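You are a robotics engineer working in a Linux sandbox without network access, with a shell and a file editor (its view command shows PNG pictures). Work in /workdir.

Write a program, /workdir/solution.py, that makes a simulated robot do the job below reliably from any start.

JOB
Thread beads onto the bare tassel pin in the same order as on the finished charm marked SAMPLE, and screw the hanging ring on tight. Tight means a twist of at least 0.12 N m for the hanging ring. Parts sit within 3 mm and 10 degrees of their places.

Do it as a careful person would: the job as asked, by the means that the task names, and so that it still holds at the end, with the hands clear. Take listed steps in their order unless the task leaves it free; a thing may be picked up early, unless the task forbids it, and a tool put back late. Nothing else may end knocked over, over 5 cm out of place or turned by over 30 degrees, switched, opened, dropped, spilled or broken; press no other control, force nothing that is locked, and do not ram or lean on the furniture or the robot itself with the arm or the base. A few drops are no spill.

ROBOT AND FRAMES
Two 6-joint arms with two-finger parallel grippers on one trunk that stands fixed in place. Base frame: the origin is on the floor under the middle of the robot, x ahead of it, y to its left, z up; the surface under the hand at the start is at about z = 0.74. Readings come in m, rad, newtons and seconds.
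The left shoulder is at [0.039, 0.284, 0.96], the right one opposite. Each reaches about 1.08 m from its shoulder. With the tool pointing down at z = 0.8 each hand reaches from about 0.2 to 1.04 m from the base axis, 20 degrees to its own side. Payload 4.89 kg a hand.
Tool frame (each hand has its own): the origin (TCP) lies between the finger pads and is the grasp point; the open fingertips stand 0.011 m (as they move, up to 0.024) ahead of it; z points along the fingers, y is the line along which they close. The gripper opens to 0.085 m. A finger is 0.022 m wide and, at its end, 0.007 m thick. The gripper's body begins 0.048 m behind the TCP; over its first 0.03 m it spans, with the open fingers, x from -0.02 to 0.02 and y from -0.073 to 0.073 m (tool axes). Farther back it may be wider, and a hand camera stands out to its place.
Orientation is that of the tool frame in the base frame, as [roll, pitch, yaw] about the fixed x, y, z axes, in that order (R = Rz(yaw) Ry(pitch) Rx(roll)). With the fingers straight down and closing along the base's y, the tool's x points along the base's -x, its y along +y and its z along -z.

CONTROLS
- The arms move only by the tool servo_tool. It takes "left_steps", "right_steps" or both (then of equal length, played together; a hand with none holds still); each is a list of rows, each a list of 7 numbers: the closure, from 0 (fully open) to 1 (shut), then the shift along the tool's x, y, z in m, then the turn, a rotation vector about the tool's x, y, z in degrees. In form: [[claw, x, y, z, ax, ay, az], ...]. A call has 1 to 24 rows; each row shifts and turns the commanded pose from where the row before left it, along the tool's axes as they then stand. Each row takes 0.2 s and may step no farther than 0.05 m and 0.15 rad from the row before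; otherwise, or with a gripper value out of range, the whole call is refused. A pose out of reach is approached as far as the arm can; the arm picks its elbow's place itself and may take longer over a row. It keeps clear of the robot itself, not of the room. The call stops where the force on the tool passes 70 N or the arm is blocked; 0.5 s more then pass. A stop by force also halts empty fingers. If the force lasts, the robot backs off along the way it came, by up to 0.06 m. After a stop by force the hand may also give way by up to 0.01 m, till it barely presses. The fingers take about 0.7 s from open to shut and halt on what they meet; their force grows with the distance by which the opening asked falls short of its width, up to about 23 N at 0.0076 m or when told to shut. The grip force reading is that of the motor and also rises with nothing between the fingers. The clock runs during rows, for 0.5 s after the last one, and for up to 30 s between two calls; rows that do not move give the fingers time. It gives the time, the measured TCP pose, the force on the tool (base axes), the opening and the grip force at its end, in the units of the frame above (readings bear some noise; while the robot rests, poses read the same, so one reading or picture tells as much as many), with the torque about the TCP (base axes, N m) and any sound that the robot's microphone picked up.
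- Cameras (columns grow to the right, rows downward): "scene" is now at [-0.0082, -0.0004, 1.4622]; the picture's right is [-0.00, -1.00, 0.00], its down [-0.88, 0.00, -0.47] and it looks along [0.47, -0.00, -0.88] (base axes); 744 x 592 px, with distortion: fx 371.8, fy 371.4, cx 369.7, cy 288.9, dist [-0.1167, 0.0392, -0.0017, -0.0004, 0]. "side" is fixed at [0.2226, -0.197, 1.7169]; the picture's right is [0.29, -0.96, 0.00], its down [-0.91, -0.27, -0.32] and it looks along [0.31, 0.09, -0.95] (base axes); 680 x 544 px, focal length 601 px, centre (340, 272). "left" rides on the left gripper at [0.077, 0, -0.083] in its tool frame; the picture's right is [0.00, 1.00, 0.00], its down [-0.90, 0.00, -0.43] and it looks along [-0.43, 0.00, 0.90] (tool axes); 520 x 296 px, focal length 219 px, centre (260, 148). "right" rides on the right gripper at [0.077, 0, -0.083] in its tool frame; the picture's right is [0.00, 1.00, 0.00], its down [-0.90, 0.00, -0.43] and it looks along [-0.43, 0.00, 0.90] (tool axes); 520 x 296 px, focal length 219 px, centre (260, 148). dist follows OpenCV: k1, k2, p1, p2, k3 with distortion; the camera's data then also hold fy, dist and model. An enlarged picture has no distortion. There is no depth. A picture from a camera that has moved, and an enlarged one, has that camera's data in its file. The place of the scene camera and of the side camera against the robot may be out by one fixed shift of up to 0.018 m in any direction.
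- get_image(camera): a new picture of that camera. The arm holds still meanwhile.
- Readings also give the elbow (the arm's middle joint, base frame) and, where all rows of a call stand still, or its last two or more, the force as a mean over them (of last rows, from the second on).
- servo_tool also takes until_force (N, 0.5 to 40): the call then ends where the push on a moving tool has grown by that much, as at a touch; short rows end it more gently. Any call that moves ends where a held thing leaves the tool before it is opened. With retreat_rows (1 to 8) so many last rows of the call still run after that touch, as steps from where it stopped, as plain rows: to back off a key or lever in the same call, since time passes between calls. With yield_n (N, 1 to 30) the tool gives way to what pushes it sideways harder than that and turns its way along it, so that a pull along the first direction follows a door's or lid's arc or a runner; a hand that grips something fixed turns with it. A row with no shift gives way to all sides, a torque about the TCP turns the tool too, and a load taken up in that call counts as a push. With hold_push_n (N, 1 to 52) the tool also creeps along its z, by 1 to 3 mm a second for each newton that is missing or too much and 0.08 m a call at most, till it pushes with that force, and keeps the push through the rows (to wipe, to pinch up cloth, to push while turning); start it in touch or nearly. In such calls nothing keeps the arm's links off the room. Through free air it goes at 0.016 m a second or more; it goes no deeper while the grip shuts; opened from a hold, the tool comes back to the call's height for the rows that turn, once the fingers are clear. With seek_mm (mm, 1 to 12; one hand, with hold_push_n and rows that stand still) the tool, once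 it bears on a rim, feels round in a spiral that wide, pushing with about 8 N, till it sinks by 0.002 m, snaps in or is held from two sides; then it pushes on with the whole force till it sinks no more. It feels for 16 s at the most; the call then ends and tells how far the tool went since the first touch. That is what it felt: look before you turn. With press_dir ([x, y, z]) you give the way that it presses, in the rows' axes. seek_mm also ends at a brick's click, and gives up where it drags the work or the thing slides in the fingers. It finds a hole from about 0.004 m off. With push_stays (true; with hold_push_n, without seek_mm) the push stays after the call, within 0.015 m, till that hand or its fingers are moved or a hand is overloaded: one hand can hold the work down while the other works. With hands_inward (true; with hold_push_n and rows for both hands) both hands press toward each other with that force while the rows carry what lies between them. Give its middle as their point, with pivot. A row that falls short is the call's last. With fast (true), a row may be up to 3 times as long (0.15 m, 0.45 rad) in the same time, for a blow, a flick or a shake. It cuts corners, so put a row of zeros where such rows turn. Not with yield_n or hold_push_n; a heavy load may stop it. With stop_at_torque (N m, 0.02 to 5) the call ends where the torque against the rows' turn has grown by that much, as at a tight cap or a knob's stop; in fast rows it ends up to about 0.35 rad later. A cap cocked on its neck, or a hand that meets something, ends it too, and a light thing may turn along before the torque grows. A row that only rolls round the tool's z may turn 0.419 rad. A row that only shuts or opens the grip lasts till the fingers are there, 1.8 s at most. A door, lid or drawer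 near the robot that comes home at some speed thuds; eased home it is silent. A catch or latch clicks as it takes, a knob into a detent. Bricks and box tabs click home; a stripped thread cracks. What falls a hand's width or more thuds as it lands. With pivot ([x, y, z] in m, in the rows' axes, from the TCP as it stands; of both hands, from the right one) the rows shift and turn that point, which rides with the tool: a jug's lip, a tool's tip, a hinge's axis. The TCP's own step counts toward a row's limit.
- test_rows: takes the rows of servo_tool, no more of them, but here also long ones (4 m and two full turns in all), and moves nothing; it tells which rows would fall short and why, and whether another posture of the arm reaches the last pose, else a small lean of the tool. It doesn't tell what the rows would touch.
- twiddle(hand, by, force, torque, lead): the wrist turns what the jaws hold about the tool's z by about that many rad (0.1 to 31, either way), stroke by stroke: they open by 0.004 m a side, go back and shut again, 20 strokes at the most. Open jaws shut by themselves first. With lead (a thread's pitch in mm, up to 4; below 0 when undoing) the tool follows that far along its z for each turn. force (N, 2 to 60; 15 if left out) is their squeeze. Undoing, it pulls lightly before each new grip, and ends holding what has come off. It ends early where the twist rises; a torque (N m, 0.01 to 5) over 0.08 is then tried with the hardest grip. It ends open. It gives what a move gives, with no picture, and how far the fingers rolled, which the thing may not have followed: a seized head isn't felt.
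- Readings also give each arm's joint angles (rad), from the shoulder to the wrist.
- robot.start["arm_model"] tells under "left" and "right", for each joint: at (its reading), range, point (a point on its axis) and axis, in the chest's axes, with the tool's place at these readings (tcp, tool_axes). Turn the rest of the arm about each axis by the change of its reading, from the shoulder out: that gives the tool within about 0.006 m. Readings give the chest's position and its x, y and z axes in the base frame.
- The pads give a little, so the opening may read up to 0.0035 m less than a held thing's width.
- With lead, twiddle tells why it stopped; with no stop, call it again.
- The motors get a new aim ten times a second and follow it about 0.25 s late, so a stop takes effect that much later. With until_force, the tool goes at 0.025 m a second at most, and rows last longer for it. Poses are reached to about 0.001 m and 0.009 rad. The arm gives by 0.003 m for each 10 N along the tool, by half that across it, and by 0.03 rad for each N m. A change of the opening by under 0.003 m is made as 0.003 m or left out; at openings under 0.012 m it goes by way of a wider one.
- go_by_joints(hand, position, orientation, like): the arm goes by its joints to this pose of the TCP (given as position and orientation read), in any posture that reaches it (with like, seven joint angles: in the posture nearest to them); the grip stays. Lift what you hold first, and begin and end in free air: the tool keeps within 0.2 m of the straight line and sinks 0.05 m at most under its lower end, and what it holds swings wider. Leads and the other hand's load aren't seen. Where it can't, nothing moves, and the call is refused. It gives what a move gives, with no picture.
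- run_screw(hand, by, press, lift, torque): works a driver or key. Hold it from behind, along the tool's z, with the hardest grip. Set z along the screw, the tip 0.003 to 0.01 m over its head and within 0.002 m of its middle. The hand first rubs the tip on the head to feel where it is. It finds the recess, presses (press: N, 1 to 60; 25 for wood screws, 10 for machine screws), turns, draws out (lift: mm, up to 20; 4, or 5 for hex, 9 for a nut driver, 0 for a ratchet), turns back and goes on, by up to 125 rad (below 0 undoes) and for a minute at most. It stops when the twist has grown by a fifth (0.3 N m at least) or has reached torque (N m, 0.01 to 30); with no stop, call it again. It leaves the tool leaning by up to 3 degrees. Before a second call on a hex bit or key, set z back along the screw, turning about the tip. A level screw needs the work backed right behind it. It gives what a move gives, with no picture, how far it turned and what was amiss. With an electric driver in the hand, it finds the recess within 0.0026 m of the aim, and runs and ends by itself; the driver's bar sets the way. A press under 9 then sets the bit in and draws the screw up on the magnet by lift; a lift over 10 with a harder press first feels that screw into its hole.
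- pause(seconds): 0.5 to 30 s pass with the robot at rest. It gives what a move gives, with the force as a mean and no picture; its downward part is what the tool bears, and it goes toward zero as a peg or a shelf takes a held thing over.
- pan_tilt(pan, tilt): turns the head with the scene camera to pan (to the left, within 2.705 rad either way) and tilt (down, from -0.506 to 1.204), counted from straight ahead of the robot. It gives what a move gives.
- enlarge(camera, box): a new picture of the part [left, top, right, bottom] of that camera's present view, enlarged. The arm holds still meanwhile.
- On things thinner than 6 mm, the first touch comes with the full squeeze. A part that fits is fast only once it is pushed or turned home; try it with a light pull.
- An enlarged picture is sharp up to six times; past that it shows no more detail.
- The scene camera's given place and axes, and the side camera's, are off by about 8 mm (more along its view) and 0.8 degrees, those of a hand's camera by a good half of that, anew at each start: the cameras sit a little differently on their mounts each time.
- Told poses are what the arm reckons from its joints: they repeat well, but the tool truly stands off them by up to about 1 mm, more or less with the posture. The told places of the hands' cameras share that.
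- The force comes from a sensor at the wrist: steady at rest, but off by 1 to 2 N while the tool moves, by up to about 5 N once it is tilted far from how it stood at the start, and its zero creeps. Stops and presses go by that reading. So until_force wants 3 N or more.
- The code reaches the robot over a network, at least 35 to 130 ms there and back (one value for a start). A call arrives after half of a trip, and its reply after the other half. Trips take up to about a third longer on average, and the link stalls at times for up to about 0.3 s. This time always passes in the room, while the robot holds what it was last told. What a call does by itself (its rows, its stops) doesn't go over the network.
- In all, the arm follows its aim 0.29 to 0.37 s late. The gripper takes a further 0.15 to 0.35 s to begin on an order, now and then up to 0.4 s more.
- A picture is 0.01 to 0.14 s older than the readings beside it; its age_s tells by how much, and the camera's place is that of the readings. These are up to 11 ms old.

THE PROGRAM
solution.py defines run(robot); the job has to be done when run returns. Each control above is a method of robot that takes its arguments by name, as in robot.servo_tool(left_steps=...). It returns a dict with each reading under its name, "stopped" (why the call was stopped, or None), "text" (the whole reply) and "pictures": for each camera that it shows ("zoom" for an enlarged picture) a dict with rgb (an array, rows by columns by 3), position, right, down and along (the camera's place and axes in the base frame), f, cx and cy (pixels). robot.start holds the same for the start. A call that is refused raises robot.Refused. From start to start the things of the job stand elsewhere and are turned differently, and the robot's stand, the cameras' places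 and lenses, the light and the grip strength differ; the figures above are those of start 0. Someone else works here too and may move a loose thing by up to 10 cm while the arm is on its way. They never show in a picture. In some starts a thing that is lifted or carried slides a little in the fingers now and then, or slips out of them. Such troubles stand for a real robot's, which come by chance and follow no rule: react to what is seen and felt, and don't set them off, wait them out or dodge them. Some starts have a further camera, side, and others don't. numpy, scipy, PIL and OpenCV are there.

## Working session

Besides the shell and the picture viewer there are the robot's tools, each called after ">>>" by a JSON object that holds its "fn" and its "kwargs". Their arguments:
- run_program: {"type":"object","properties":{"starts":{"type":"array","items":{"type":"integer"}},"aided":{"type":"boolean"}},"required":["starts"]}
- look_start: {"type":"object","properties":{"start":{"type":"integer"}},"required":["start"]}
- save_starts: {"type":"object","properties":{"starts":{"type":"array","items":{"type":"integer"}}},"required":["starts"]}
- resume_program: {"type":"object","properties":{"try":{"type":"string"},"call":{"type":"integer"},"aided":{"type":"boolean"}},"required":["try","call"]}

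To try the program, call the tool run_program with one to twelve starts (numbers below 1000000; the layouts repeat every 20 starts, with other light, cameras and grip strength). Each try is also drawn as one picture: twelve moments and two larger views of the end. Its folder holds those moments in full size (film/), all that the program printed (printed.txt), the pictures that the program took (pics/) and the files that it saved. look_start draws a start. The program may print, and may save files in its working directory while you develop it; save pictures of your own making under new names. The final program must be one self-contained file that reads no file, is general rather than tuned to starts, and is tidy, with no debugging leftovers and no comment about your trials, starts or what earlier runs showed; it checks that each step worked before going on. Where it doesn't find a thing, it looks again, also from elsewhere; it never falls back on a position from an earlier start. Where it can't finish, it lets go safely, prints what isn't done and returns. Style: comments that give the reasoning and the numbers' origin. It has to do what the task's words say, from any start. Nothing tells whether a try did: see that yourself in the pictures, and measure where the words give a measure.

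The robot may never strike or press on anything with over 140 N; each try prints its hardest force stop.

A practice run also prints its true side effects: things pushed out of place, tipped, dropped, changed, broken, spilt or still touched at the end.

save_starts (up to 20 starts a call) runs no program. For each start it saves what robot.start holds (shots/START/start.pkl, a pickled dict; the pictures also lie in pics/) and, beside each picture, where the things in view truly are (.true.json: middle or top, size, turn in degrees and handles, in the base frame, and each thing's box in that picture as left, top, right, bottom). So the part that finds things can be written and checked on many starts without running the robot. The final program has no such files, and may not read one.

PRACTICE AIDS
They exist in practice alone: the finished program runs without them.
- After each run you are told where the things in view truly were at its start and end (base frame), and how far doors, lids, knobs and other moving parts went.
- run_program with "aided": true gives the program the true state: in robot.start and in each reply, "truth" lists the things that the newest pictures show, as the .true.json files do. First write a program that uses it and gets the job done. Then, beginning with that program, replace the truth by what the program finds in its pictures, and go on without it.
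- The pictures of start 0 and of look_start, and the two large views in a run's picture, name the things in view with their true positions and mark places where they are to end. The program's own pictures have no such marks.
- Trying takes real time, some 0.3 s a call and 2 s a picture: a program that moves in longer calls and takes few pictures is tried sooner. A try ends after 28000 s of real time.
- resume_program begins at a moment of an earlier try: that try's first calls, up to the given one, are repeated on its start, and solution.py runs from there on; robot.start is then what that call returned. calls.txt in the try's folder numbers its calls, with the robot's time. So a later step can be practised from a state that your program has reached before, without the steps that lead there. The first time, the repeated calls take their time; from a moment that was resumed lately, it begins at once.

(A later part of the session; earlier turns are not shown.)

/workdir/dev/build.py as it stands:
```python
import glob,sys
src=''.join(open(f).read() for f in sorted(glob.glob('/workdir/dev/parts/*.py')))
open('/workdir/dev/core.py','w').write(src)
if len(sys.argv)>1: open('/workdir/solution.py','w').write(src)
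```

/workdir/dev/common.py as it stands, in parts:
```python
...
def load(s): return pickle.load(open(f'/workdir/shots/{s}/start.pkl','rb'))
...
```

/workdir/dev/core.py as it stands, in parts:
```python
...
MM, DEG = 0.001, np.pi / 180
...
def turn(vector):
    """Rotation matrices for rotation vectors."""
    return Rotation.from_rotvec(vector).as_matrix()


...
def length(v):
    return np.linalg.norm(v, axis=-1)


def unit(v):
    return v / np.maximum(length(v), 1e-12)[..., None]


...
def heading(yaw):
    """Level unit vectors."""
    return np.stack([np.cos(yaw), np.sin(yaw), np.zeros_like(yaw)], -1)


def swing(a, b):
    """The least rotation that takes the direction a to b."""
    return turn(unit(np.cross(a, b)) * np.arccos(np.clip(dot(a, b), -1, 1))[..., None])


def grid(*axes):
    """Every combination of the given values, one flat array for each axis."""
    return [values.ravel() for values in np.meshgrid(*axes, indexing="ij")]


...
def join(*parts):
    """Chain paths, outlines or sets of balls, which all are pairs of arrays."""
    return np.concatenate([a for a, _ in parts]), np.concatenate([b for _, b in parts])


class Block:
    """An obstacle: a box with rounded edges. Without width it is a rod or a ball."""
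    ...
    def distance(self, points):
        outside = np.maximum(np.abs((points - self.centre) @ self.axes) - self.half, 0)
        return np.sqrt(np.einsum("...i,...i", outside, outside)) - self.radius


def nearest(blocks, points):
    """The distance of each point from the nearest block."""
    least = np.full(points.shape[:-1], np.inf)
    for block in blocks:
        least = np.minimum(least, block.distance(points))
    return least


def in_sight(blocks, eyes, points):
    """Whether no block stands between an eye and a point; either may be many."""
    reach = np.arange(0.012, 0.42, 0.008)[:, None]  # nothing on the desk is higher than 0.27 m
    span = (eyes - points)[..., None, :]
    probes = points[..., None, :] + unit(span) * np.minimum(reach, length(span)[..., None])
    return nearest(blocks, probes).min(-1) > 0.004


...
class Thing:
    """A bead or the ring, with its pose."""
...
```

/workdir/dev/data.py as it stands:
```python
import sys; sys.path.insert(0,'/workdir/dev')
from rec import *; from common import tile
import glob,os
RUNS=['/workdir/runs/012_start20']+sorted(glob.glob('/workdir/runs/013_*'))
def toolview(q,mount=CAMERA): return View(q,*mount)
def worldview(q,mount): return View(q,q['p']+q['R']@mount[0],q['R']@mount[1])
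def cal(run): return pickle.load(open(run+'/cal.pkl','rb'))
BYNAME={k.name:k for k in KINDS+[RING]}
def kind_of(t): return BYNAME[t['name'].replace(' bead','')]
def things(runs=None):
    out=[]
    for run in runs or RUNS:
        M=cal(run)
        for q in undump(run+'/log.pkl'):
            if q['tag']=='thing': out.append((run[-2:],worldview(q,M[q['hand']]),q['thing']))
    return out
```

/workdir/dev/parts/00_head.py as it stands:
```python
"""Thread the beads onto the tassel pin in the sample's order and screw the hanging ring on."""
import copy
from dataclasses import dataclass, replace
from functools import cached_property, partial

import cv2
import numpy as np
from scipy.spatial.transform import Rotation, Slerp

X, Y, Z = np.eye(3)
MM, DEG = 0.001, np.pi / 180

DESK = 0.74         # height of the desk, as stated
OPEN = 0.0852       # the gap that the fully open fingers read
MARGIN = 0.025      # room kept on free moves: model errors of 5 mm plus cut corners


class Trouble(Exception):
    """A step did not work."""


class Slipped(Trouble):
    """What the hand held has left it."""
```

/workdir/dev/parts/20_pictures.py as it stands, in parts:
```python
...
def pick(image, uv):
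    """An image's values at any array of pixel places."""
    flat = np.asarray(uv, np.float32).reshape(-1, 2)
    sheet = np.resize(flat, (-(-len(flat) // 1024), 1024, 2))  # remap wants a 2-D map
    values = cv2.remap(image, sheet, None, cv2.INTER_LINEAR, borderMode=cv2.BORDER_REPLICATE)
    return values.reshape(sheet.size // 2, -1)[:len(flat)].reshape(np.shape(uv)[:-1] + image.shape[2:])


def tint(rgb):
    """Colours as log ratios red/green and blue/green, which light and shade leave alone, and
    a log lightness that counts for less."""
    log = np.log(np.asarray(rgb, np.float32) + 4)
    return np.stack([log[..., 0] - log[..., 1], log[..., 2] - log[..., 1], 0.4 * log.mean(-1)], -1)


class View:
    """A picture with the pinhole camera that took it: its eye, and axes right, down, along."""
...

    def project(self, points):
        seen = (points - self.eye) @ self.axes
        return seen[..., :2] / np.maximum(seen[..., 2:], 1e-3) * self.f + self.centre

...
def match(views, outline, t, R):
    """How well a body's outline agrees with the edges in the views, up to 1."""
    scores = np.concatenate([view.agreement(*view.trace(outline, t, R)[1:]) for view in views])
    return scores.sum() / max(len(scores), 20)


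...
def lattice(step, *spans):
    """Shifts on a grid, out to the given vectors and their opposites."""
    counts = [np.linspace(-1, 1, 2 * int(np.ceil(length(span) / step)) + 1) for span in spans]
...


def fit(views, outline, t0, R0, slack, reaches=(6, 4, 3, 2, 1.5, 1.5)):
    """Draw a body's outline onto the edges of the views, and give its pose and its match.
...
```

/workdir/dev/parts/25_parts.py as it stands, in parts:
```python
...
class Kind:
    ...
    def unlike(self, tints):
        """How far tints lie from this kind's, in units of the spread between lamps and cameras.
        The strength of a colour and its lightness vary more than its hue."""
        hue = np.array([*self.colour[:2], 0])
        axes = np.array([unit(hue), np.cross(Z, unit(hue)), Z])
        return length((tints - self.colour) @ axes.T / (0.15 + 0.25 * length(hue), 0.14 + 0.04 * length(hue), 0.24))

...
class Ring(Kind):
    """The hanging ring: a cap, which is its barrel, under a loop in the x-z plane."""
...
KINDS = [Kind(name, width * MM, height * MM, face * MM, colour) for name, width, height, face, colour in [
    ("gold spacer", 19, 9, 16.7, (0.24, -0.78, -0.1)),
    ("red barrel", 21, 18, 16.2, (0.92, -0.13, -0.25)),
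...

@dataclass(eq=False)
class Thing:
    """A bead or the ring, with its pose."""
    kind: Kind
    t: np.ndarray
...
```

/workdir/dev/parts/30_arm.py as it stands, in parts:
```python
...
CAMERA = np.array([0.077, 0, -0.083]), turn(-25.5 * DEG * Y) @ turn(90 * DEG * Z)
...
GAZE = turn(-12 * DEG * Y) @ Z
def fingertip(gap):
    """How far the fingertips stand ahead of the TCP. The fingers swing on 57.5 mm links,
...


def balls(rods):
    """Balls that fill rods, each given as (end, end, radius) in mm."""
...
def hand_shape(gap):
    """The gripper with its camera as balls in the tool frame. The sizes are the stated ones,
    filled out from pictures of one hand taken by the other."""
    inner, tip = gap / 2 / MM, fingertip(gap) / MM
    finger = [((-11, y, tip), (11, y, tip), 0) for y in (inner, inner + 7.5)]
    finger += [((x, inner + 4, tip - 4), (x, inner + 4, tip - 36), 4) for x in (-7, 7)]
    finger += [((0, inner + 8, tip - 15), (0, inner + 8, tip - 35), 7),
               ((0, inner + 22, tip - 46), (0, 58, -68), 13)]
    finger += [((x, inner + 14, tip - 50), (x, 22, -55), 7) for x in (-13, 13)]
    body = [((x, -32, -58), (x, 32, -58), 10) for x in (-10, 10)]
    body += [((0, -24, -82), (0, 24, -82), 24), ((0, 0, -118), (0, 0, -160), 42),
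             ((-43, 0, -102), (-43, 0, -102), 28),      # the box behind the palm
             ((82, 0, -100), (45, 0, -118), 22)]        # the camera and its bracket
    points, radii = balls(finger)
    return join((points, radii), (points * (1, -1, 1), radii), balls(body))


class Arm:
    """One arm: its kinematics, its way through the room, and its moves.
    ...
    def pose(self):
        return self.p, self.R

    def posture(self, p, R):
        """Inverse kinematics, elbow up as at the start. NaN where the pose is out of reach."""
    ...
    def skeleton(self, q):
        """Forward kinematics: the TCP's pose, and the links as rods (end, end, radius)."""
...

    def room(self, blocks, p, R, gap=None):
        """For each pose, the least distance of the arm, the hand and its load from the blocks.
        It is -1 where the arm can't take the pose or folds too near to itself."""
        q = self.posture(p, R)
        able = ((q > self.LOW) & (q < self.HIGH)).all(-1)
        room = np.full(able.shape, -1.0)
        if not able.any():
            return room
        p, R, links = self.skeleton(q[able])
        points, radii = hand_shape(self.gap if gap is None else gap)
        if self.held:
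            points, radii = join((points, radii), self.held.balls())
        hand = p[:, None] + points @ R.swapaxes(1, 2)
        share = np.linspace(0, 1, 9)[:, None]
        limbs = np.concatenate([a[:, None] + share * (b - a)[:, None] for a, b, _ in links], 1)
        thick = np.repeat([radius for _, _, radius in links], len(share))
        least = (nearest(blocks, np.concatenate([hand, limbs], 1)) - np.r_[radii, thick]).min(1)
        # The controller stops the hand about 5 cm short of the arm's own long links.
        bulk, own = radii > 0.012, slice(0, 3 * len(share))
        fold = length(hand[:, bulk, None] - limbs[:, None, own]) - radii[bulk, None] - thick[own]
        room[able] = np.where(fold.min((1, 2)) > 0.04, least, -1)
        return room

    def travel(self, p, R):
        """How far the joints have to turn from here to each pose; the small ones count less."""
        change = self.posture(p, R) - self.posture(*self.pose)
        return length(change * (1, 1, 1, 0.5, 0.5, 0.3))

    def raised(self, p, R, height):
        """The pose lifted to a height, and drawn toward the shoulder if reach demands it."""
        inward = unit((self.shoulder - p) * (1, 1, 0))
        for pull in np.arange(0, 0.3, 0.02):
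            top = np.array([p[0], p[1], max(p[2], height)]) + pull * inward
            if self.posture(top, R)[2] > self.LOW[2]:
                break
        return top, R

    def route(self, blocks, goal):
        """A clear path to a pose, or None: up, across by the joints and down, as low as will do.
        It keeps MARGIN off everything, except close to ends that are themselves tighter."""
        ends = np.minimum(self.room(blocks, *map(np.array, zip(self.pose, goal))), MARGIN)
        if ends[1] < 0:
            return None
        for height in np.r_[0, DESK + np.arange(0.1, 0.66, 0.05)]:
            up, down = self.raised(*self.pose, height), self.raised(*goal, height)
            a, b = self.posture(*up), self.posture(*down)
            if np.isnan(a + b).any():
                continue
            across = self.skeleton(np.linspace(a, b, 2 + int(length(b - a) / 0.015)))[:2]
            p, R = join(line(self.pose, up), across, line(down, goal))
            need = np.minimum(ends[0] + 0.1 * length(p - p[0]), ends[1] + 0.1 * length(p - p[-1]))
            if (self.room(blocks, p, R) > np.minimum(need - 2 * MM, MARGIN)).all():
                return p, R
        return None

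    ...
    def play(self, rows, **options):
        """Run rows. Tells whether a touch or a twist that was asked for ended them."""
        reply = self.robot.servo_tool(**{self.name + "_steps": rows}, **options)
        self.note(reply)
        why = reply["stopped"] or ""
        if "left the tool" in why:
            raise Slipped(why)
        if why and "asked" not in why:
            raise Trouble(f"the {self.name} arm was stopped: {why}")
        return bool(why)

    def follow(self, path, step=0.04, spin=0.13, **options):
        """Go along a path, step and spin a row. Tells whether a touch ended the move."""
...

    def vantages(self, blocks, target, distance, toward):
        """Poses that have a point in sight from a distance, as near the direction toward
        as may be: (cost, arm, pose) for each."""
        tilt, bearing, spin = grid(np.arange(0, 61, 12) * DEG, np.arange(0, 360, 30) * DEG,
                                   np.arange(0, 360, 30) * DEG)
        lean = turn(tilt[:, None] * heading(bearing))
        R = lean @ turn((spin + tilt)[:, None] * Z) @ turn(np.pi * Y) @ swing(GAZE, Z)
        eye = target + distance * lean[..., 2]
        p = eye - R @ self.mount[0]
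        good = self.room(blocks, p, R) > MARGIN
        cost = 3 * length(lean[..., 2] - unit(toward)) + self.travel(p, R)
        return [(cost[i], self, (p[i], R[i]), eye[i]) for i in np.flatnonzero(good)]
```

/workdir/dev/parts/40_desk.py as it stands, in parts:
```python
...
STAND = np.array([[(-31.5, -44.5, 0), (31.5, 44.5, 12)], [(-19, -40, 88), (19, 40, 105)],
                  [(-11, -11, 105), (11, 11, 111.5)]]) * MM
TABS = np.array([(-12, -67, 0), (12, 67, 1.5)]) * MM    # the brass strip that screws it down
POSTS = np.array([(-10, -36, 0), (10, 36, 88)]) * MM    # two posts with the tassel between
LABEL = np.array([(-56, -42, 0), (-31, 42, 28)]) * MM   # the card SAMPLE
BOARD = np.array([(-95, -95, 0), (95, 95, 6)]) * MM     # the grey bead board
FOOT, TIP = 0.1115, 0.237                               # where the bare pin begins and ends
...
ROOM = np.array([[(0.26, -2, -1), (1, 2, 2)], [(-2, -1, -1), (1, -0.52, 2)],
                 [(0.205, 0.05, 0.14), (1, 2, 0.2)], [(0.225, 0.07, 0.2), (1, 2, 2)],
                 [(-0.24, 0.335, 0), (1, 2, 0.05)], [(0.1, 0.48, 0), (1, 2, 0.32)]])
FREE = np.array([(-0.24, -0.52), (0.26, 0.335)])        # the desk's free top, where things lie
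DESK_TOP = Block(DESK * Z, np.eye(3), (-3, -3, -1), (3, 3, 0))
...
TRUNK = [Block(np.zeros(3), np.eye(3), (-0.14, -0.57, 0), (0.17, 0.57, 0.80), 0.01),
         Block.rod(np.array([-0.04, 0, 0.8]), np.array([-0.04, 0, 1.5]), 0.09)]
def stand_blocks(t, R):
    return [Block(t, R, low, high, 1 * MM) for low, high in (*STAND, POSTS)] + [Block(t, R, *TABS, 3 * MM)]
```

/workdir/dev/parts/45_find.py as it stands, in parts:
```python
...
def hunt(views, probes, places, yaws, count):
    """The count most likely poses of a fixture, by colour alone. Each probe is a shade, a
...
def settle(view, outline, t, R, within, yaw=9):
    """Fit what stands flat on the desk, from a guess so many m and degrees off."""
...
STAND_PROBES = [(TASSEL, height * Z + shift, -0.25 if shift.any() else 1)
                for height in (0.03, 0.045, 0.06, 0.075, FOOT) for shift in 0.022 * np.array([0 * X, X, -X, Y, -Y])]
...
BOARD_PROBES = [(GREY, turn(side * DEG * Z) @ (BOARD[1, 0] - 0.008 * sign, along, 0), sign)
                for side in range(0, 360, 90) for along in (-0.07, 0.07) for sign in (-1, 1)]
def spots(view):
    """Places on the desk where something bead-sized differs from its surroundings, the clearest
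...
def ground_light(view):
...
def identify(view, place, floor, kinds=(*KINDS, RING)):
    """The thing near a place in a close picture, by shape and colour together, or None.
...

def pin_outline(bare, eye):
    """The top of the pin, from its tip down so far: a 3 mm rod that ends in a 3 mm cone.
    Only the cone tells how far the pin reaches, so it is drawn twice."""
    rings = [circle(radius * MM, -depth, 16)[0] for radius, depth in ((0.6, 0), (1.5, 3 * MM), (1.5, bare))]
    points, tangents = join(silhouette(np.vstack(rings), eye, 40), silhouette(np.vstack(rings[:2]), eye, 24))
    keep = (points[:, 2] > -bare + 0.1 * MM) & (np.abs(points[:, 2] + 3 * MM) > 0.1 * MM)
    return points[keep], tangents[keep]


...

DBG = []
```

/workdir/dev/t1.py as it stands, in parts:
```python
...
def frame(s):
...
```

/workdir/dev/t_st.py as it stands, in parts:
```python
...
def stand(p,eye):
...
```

```bash
cd /workdir; python - <<'E'
s=open('dev/parts/25_parts.py').read()
a=s.index('    ("gold spacer", 19'); b=s.index('\n\n\n@dataclass(eq=False)')
s=s[:a]+'''    ("gold spacer", 19, 9, 16.7, (0.3, -0.82, -0.15)),
    ("red barrel", 21, 18, 16.2, (1.08, -0.23, -0.27)),
    ("long amber", 27, 30, 18.2, (0.64, -1.12, -0.14)),
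    ("black disc", 23, 9, 20.3, (0.09, -0.12, -0.29)),
    ("rose quartz", 24, 20, 13.6, (0.35, -0.07, 0.1)),
    ("white disc", 23, 9, 20.3, (0.04, -0.12, 0.25)),
    ("green jade", 19, 14, 14.1, (-0.5, -0.37, -0.14)),
    ("blue barrel", 21, 18, 16.2, (-0.22, 0.56, -0.25)),
    ("purple amethyst", 24, 20, 13.6, (0.41, 0.56, -0.15))]]
RING = Ring("hanging ring", 15 * MM, 12 * MM, 15 * MM, (0.33, -0.88, -0.2))'''+s[b:]
s=s.replace("0.14 + 0.04 * length(hue), 0.24))","0.14 + 0.04 * length(hue), 0.2))")
open('dev/parts/25_parts.py','w').write(s)
E
python dev/build.py; cd dev; python t_read.py | grep -v "^  "; python t_id.py | grep -v "yaw err" | head -12 | cut -c1-250
```

```text
20 0.57 0.69 [ 0.3 -0.4] gol0.47/0.13 red0.56/-0.41 lon0.63/0.09 bla0.66/0.41 ros0.71/0.23 whi0.75/0.28 gre0.72/0.31 gol0.75/0.03
21 0.58 0.57 [-0.4  1.3] gol0.53/-0.10 red0.56/-0.31 lon0.73/0.11 bla0.53/0.26 ros0.65/0.20 whi0.54/0.17 gre0.73/0.27 gol0.81/0.06
22 0.64 0.77 [-0.8 -1. ] gol0.45/0.25 red0.69/-0.32 lon0.82/0.17 bla0.78/0.34 ros0.70/0.24 whi0.63/0.25 gre0.77/0.06 gol0.72/-0.20
23 0.61 0.68 [-0.1 -0.9] gol0.64/0.37 red0.44/-0.36 lon0.75/0.16 bla0.56/0.39 ros0.69/0.15 whi0.64/0.27 gre0.59/0.34 gol0.74/0.03
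24 0.48 0.47 [-0.6  2.5] gol0.45/-0.03 red0.45/-0.39 lon0.54/0.05 bla0.65/0.35 ros0.61/0.13 whi0.57/0.27 gre0.68/0.22 gol0.74/0.04
27 0.42 0.44 [-0.9  1.6] gol0.39/-0.08 red0.54/-0.18 lon0.63/0.07 bla0.77/0.32 ros0.74/0.21 whi0.63/0.21 gre0.82/0.26 gol0.81/0.00
28 0.48 0.56 [-0.7  0.1] gol0.44/0.01 red0.60/-0.22 lon0.79/0.21 bla0.52/0.27 ros0.70/0.21 whi0.63/0.28 gre0.76/0.31 gol0.82/-0.02
30 0.47 0.51 [-0.4  0.3] gol0.35/-0.04 red0.59/-0.23 lon0.63/0.05 bla0.73/0.38 ros0.68/0.11 whi0.66/0.23 gre0.79/0.19 gol0.79/-0.01
32 0.56 0.63 [-0.1  0.1] gol0.62/0.13 red0.60/-0.33 lon0.77/0.18 bla0.52/0.26 ros0.71/0.18 whi0.64/0.25 gre0.69/0.24 gol0.77/0.02
34 0.48 0.49 [2.2 0.7] gol0.37/-0.11 red0.61/-0.24 lon0.67/0.12 bla0.77/0.36 ros0.67/0.12 whi0.67/0.24 gre0.78/0.28 gol0.83/-0.01
38 0.44 0.55 [ 0.1 -0.3] gol0.43/-0.04 red0.61/-0.30 lon0.74/0.13 bla0.58/0.43 ros0.71/0.16 whi0.71/0.36 gre0.78/0.28 gol0.80/0.01
gold spacer [ 0.62  0.83  0.42 -0.93 -0.24] [0.17 0.54 0.08 0.06 0.1 ]
red barrel [ 0.57  0.86  1.3  -0.37 -0.31] [0.07 0.26 0.05 0.08 0.03]
long amber [ 0.7   0.75  0.68 -1.38 -0.17] [0.08 0.41 0.03 0.16 0.03]
black disc [ 0.64  0.79  0.18 -0.19 -0.36] [0.1  0.17 0.03 0.05 0.04]
rose quartz [ 0.69  0.3   0.37 -0.09  0.09] [0.03 0.14 0.02 0.04 0.03]
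white disc [ 0.64  0.37  0.05 -0.13  0.21] [0.06 0.12 0.02 0.04 0.03]
green jade [ 0.74  0.4  -0.49 -0.41 -0.13] [0.06 0.21 0.06 0.04 0.03]
23 hanging ring 0 hanging ring [('gold spacer', 0.47, 0.21, 90), ('long amber', 0.26, 1.77, 90), ('hanging ring', 0.66, 0.4, 0)]
24 hanging ring 0 hanging ring [('gold spacer', 0.47, 0.32, 23), ('long amber', 0.19, 1.85, 89), ('black disc', 0.38, 2.91, 89), ('hanging ring', 0.69, 0.49, 0)]
24 black disc 19 black disc [('gold spacer', 0.54, 1.74, 0), ('black disc', 0.7, 0.52, 21), ('rose quartz', 0.57, 2.56, 90), ('white disc', 0.7, 2.71, 21)]
27 red barrel 85 red barrel [('gold spacer', 0.61, 4.58, 0), ('red barrel', 0.67, 0.78, 86), ('black disc', 0.58, 4.91, 21), ('rose quartz', 0.59, 2.49, 90)]
30 hanging ring 0 hanging ring [('gold spacer', 0.49, 0.33, 90), ('long amber', 0.18, 1.91, 89), ('black disc', 0.44, 4.31, 90), ('hanging ring', 0.7, 0.74, 0)]
34 hanging ring 0 hanging ring [('gold spacer', 0.44, 0.99, 89), ('long amber', 0.23, 2.0, 90), ('black disc', 0.5, 4.23, 89), ('rose quartz', 0.37, 5.24, 89), ('white disc', 0.5, 4.87, 89), ('hanging ring', 0.66, 0.67, 0)]
34 black disc 0 black disc [('black disc', 0.84, 1.18, 0), ('rose quartz', 0.8, 2.19, 90), ('white disc', 0.84, 2.01, 0)]
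38 hanging ring 0 hanging ring [('gold spacer', 0.61, 0.39, 90), ('long amber', 0.3, 1.83, 90), ('black disc', 0.62, 3.76, 90), ('hanging ring', 0.73, 0.3, 0)]
109 0.2698851112925678
gold spacer [ 0.25 -0.77 -0.08] [ 0.11 -0.91 -0.29] [ 0.32 -0.54  0.06]
black disc [ 0.03 -0.06 -0.24] [-0.03 -0.21 -0.37] [ 0.1   0.02 -0.13]
rose quartz [ 0.33 -0.05  0.1 ] [ 0.3  -0.15 -0.03] [0.39 0.01 0.21]
```

```bash
cd /workdir; python - <<'E'
import re
p='dev/parts/30_arm.py'; s=open(p).read()
s=s.replace('''    points, radii = balls(finger)
    return join((points, radii), (points * (1, -1, 1), radii), balls(body))
''','''    points, radii = balls(finger)
    body = [(a, b, radius + 4) for a, b, radius in body]    # the body is known less well
    return join((points, radii), (points * (1, -1, 1), radii), balls(body))
''')
a=s.index("    def room(self"); b=s.index("    def travel(self")
s=s[:a]+'''    def room(self, blocks, p, R, gap=None, load=None, spare=0.04):
        """For each pose, the least distance of the arm, the hand and a load from the blocks. It is
        -1 where the arm folds too near to itself, or has less than spare rad left in a joint."""
        q = self.posture(p, R)
        able = ((q > self.LOW + spare) & (q < self.HIGH - spare)).all(-1)
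        room = np.full(able.shape, -1.0)
        if not able.any():
            return room
        p, R, links = self.skeleton(q[able])
        points, radii = hand_shape(self.gap if gap is None else gap)
        if load:
            points, radii = join((points, radii), load.balls())
        hand = p[:, None] + points @ R.swapaxes(1, 2)
        share = np.linspace(0, 1, 9)[:, None]
        limbs = np.concatenate([a[:, None] + share * (b - a)[:, None] for a, b, _ in links], 1)
        thick = np.repeat([radius for _, _, radius in links], len(share))
        least = (nearest(blocks, np.concatenate([hand, limbs], 1)) - np.r_[radii, thick]).min(1)
        # The controller stops the hand about 5 cm short of the arm's own long links.
        bulk, own = radii > 0.015, slice(0, 3 * len(share))
        fold = length(hand[:, bulk, None] - limbs[:, None, own]) - radii[bulk, None] - thick[own]
        room[able] = np.where(fold.min((1, 2)) > 0.032 + spare / 10, least, -1)
        return room

'''+s[b:]
s=s.replace('''        ends = np.minimum(self.room(blocks, *map(np.array, zip(self.pose, goal))), MARGIN)
        if ends[1] < 0:
            return None
''','''        room = partial(self.room, blocks, load=self.held, spare=0)
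        ends = np.clip(room(*map(np.array, zip(self.pose, goal))), -0.02, MARGIN)
        if ends[1] < 0:
            return None
''').replace("if (self.room(blocks, p, R) > np.minimum(need","if (room(p, R) > np.minimum(need")
s=s.replace("if self.posture(top, R)[2] > self.LOW[2]:","if self.posture(top, R)[2] > self.LOW[2] + 0.02:")
s=s.replace('''        if "left the tool" in why:
            raise Slipped(why)
''','''        if "left the tool" in why:
            raise Slipped("it slipped out of the fingers")
''')
a=s.index("    def vantages")
s=s[:a]+'''    def close_up(self, point):
        """A picture that spans about 7 cm from top to bottom at a point."""
        return self.view(point, np.clip(length(self.p + self.R @ self.mount[0] - point) / 0.05, 1, 6))

    def sees(self, points):
        """Whether points in the tool frame are in the camera's field, clear of the hand and its load."""
        inner, tip = self.gap / 2, fingertip(self.gap)
        parts = [((-0.02, -0.075, -0.1), (0.02, 0.075, -0.02))]
        parts += [((-0.011, y, -0.02), (0.011, y + 0.015, tip)) for y in (inner, -inner - 0.015)]
        blocks = [Block(np.zeros(3), np.eye(3), *part) for part in parts] + (self.held.blocks() if self.held else [])
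        view = View(self.robot.start["pictures"][self.name], *self.mount)
        return view.inside(view.project(points), 10) & in_sight(blocks, view.eye, points)

    def calibrate(self):
        """Find how the camera truly sits, from where it sees the open finger pads. The stated
        mount is off by several mm, more than a bead's hole allows. Tells whether that worked."""
        def views(zoom, *aims):
            return [self.view(self.p + self.R @ aim, zoom).within(self.p, self.R) for aim in aims]

        self.mount, t, R = CAMERA, np.zeros(3), np.eye(3)
        pads = [(0.011, side * OPEN / 2, 0) for side in (-1, 1)]
        for seen, step, spans in ((views(1, np.zeros(3)), 1.5, (12, 12, 21)), (views(2.5, *pads), 0.4, (2, 2, 4))):
            t = search(seen, pad_outline, t, R, lattice(step * MM, *(CAMERA[1] * spans * MM).T))
            t, R, score = fit(seen, pad_outline, t, R, [0.01] * 6, (3, 2, 2, 1.5))
        if score > 0.65:    # a right fit matches 0.85 or better
            self.mount = R.T @ (CAMERA[0] - t), R.T @ CAMERA[1]
        return score > 0.65

    def vantages(self, blocks, target, distance, toward):
        """Poses that aim the camera at a point from a distance. The cost grows with the way there
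        and with the angle to the direction toward. Gives (cost, arm, pose, eye) for each."""
        tilt, bearing, spin = grid(np.arange(0, 61, 12) * DEG, np.arange(0, 360, 30) * DEG,
                                   np.arange(0, 360, 30) * DEG)
        lean = turn(tilt[:, None] * heading(bearing))
        R = lean @ turn((spin + tilt)[:, None] * Z) @ turn(np.pi * Y) @ swing(GAZE, Z)
        eye = target + distance * lean[..., 2]
        p = eye - R @ self.mount[0]
        good = self.room(blocks, p, R) > MARGIN
        cost = 3 * length(lean[..., 2] - unit(toward)) + self.travel(p, R)
        return [(cost[i], self, (p[i], R[i]), eye[i]) for i in np.flatnonzero(good)]
'''
open(p,'w').write(s)

p='dev/parts/20_pictures.py'; s=open(p).read()
s=s.replace('''    def project(self, points):''','''    def within(self, p, R):
        """The same view, told in the frame of a pose."""
        view = copy.copy(self)
        view.eye, view.axes = (self.eye - p) @ R, R.T @ self.axes
        return view

    def project(self, points):''')
open(p,'w').write(s)

p='dev/parts/45_find.py'; s=open(p).read()
s=re.sub(r" *DBG.append.*\n","",s).replace("\n\nDBG = []\n","")
s=s.replace('''def pin_outline(''','''def find_held(view, held):
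    """Where a thing sits between the pads, and its match; all in the tool frame. The pads
    centre it, but it may have slid along them and turned about the line of closing."""
    outline, shifts = held.kind.outline, lattice(0.5 * MM, 8 * MM * X, 8 * MM * Z)
    guesses = [(search([view], outline, held.t * (1, 0, 1), R, shifts), R)
               for R in turn(np.outer((0, -10, 10, -20, 20, -35, 35), DEG * Y)) @ held.R]
    t, R = max(guesses, key=lambda pose: match([view], outline, *pose))
    t, R, score = fit([view], outline, t, R, (0.002, 0.0005, 0.002, 0.05, 0.15, 0.05))
    return Thing(held.kind, t, R), score


def pin_outline(''')
open(p,'w').write(s)
E
cat > dev/parts/50_scene.py <<'E'


# ---------------------------------------------------------------- looking round

class Scene:
    """What is known of the workplace, and the looks and free moves that find it out."""

    PARK = np.array([0, -0.45, 1.35, 0.2, 0, 0])    # a posture high up and drawn back, facing the desk

    def __init__(self, robot):
        self.arms = [Arm(robot, name) for name in ("left", "right")]
        self.ground = [DESK_TOP]    # what things lie on, which the fingertips may come close to
        self.walls = list(TRUNK)
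        self.stands = []
        self.charms = []            # what stands on them: the sample, then the pin with its beads
        self.things = []            # loose beads and the ring
        self.pin = self.sample = self.board = None      # poses
        self.cells = self.unseen = None                 # places on the free desk; which are to search

    def obstacles(self, but=None):
        """Everything that stands on the ground."""
        loose = [block for thing in self.things if thing is not but for block in thing.blocks()]
        return self.walls + self.stands + self.charms + loose

    def floor(self, place):
        """The height of the ground at a place."""
        on_board = self.board and (np.abs((place - self.board[0]) @ self.board[1])[:2] < BOARD[1, :2]).all()
        return DESK + (BOARD[1, 2] if on_board else 0)

    def other(self, arm):
        return self.arms[arm is self.arms[0]]

    def move(self, arm, pose):
        """Take an arm to a pose through free air. Tells whether there was a way."""
        path = arm.route(self.ground + self.obstacles() + self.other(arm).blocks(), pose)
        if path is None or not arm.able(path):
            return False
        arm.follow(path)
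        return True

    def parked(self, arm):
        return length(arm.p - arm.skeleton(self.PARK)[0]) < 0.01

    def park(self, arm, change=0):
        if np.any(change) or not self.parked(arm):
            if not self.move(arm, arm.skeleton(self.PARK + change)[:2]):
                raise Trouble(f"the {arm.name} arm has no clear way back")

    def go(self, arm, pose):
        """The same as move, after the other arm has made room."""
        self.park(self.other(arm))
        return self.move(arm, pose)

    def look(self, target, distance, toward):
        """Bring a hand's camera to see a point, and give that arm; None if neither can."""
        blocks = self.ground + self.obstacles()
        options = [option for arm in self.arms for option in arm.vantages(blocks, target, distance, toward)]
        options.sort(key=lambda option: option[0] + 0.5 * self.parked(option[1]))
        clear = (option for option in options if in_sight(self.stands + self.charms, option[3], target))
        return next((arm for _, arm, pose, _ in islice(clear, 12) if self.go(arm, pose)), None)

    def explore(self):
        """Calibrate the cameras and find the stands from high up, where nothing is in the way.
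        What fails is tried again with the arms swung and the hands tipped."""
        views, stands = [], []
        for swung, tipped in ((0, 0), (0, 0.4), (0.4, 0.3), (-0.4, 0.3), (0, -0.3)):
            for arm in self.arms:
                self.park(arm, np.array([swung, 0, 0, tipped, 0, 0]))
            for arm in self.arms:
                if arm.mount is not CAMERA or arm.calibrate():
                    halves = CAMERA[0] + GAZE + np.outer((-0.58, 0.58), Y)
                    views += [arm.view(arm.p + arm.R @ half, 2) for half in halves]
            if len(stands) < 2:
                self.add_stands(views, stands)
            if len(stands) == 2 and all(arm.mount is not CAMERA for arm in self.arms):
                self.set_stands(*(pose for _, pose in sorted(stands, key=lambda stand: stand[0])))
                return views
        raise Trouble("the stands were not found, or a camera could not be calibrated")

    def add_stands(self, views, stands):
        """Follow up red tassels by close-ups, till there are two stands: (card's lightness, pose)."""
        x, y = grid(np.arange(0.25, 1.15, 0.004), np.arange(-0.8, 0.8, 0.004))
        for t, R in hunt(views, STAND_PROBES, np.c_[x, y, np.full_like(x, DESK)], np.zeros(1), 8):
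            for arm in self.arms:
                if len(stands) == 2 or any(length(t - pose[0]) < 0.08 for _, pose in stands):
                    break
                view = arm.view(t + 0.06 * Z, 6)
                place, S, score = settle(view, stand_outline, t, R, 0.02, 90)
                if score > 0.42:    # stands match 0.4 to 0.7, other things under 0.35
                    S = S if dot(S[:, 0], place) > 0 else S @ turn(np.pi * Z)
                    card = place + (LABEL.mean(0) * (1, 1, 0.7) + lattice(0.01, 0.03 * Y)) @ S.T
                    light = np.percentile(tint(pick(view.rgb, view.project(card)))[:, 2], 70)
                    stands.append((light - ground_light(view), (place, S)))

    def set_stands(self, pin, sample):
        """Note the stands, and with them the room. The sample's is the one with the white card."""
        self.pin, self.sample = pin, sample
        self.walls = TRUNK + [Block(*pin, low, high, 5 * MM) for low, high in ROOM]
        self.stands = stand_blocks(*pin) + stand_blocks(*sample) + [Block(*sample, *LABEL)]
        self.charms = [Block.rod(sample[0] + FOOT * Z, sample[0] + 0.255 * Z, 0.014),
                       Block.rod(pin[0] + FOOT * Z, pin[0] + TIP * Z, 2 * MM)]
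        self.ground = [DESK_TOP] + [Block(*pose, *TABS, 1 * MM) for pose in (pin, sample)]
        x, y = grid(*(np.arange(low + 0.012, high, 0.01) for low, high in FREE.T))
        cells = pin[0] + np.c_[x, y, np.full_like(x, 0.01)] @ pin[1].T
        self.cells = cells[self.open_ground(cells)]
        self.unseen = np.ones(len(self.cells), bool)

    def open_ground(self, places):
        """Whether a loose thing could lie at these places."""
        flat = ((places - self.pin[0]) @ self.pin[1])[..., :2]
        inside = ((flat > FREE[0] + 0.01) & (flat < FREE[1])).all(-1)
        return inside & (nearest(self.stands + self.ground[1:3], places - 0.008 * Z) > 0.004)

    def fronts(self, stand):
        """Look at what is on a stand, from the front and then from either side: the arm each time."""
        for side in (0, -0.7, 0.7, -1.5, 1.5):
            arm = self.look(stand[0] + stand[1] @ (-0.03, 0, 0.18), 0.3, stand[1] @ (-1, side, 0.7))
            if arm:
                yield arm

    def refit(self, arm, stand):
        """A stand's pose as an arm sees it from close by, or None."""
        t, R, score = settle(arm.view(stand[0] + 0.06 * Z, 2.5), stand_outline, *stand, 0.01)
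        return (t, R) if score > 0.35 else None

    def find_board(self, views):
        """Find the bead board, since what lies on it stands higher and its edge is in the way."""
        while True:
            t, R = hunt(views, BOARD_PROBES, self.cells[::2] - 0.01 * Z, np.arange(0, 90, 6) * DEG, 1)[0]
            arm = self.look(t, 0.42, Z)
            if arm:
                t, R, score = settle(arm.view(t, 1.8), board_outline, t, R, 0.02)
                if score > 0.55:
                    self.board = t, R
                    self.ground.append(Block(t, R, *BOARD + [(-MM, -MM, 0), (MM, MM, 0)]))
                    self.things, self.unseen[:] = [], True
                    self.scan(arm, t, 1.8)
                    return
            if not self.unseen.any():
                return
            views = views + self.search(Z)

    def scan(self, arm, target, zoom):
        """Bring the list of loose things up to date from a picture, with a close-up of each change."""
        view = arm.view(target, zoom)

        def shows(places):
            """Seen from more than 45 degrees aside, a bead no longer makes a compact spot."""
            return (view.inside(view.project(places), 12) & (unit(view.eye - places)[..., 2] > 0.7)
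                    & in_sight(self.stands + self.charms, view.eye, places) & arm.sees((places - arm.p) @ arm.R))

        places = [place for place in spots(view) if self.open_ground(place) and shows(place)]
        for thing in list(self.things):
            if shows(thing.t) and all(length(place - thing.t) > 0.012 for place in places):
                self.things.remove(thing)
                places.append(thing.t)
        for place in places:
            if all(length((place - thing.t)[:2]) > 0.016 for thing in self.things):
                self.add(identify(arm.close_up(place), place, self.floor(place)))
        self.unseen &= ~shows(self.cells)
        return view

    def add(self, thing):
        """Note a thing, in place of any that was thought to be there."""
        if thing:
            self.things = [old for old in self.things if length((old.t - thing.t)[:2]) > 0.012] + [thing]

    def search(self, toward, near=None):
        """Scan the part of the desk with the most unseen ground, the more so near a place."""
        cells = self.cells[self.unseen]
        some = cells[::1 + len(cells) // 300]
        gain = (length(some[:, None] - cells) < 0.14).sum(1) * 1.0
        if near is not None:
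            gain /= 1 + (length(some - near) / 0.15) ** 2
        target = some[gain.argmax()]
        self.unseen &= length(self.cells - target) > 0.03
        arm = self.look(target, 0.42, toward)
        return [self.scan(arm, target, 2)] if arm else []

    def find(self, kind, near=None):
        """The things of a kind. If none is known, the desk is searched from above, and then
        all over again from other sides."""
        for x, y in ((0, 0), (-0.5, 0), (0, -0.5), (0, 0.5)):
            while self.unseen.any() and not any(thing.kind is kind for thing in self.things):
                self.search(self.pin[1] @ (x, y, 1), near)
            found = [thing for thing in self.things if thing.kind is kind]
            if found:
                return found
            self.things, self.unseen[:] = [], True
        raise NotFound(f"no {kind.name} was found on the desk")
E
python - <<'E'
p='/workdir/dev/parts/00_head.py'; s=open(p).read()
s=s.replace("from functools import cached_property, partial\n","from functools import cached_property, partial\nfrom itertools import islice\n")
s+='''

class NotFound(Trouble):
    """A part is nowhere on the desk."""
'''
open(p,'w').write(s)
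p='/workdir/dev/parts/40_desk.py'; s=open(p).read()
s=s.replace(" for low, high in (*STAND, POSTS)] + [Block(t, R, *TABS, 3 * MM)]"," for low, high in (*STAND, POSTS)]")
open(p,'w').write(s)
E
```

```text
(no output)
```

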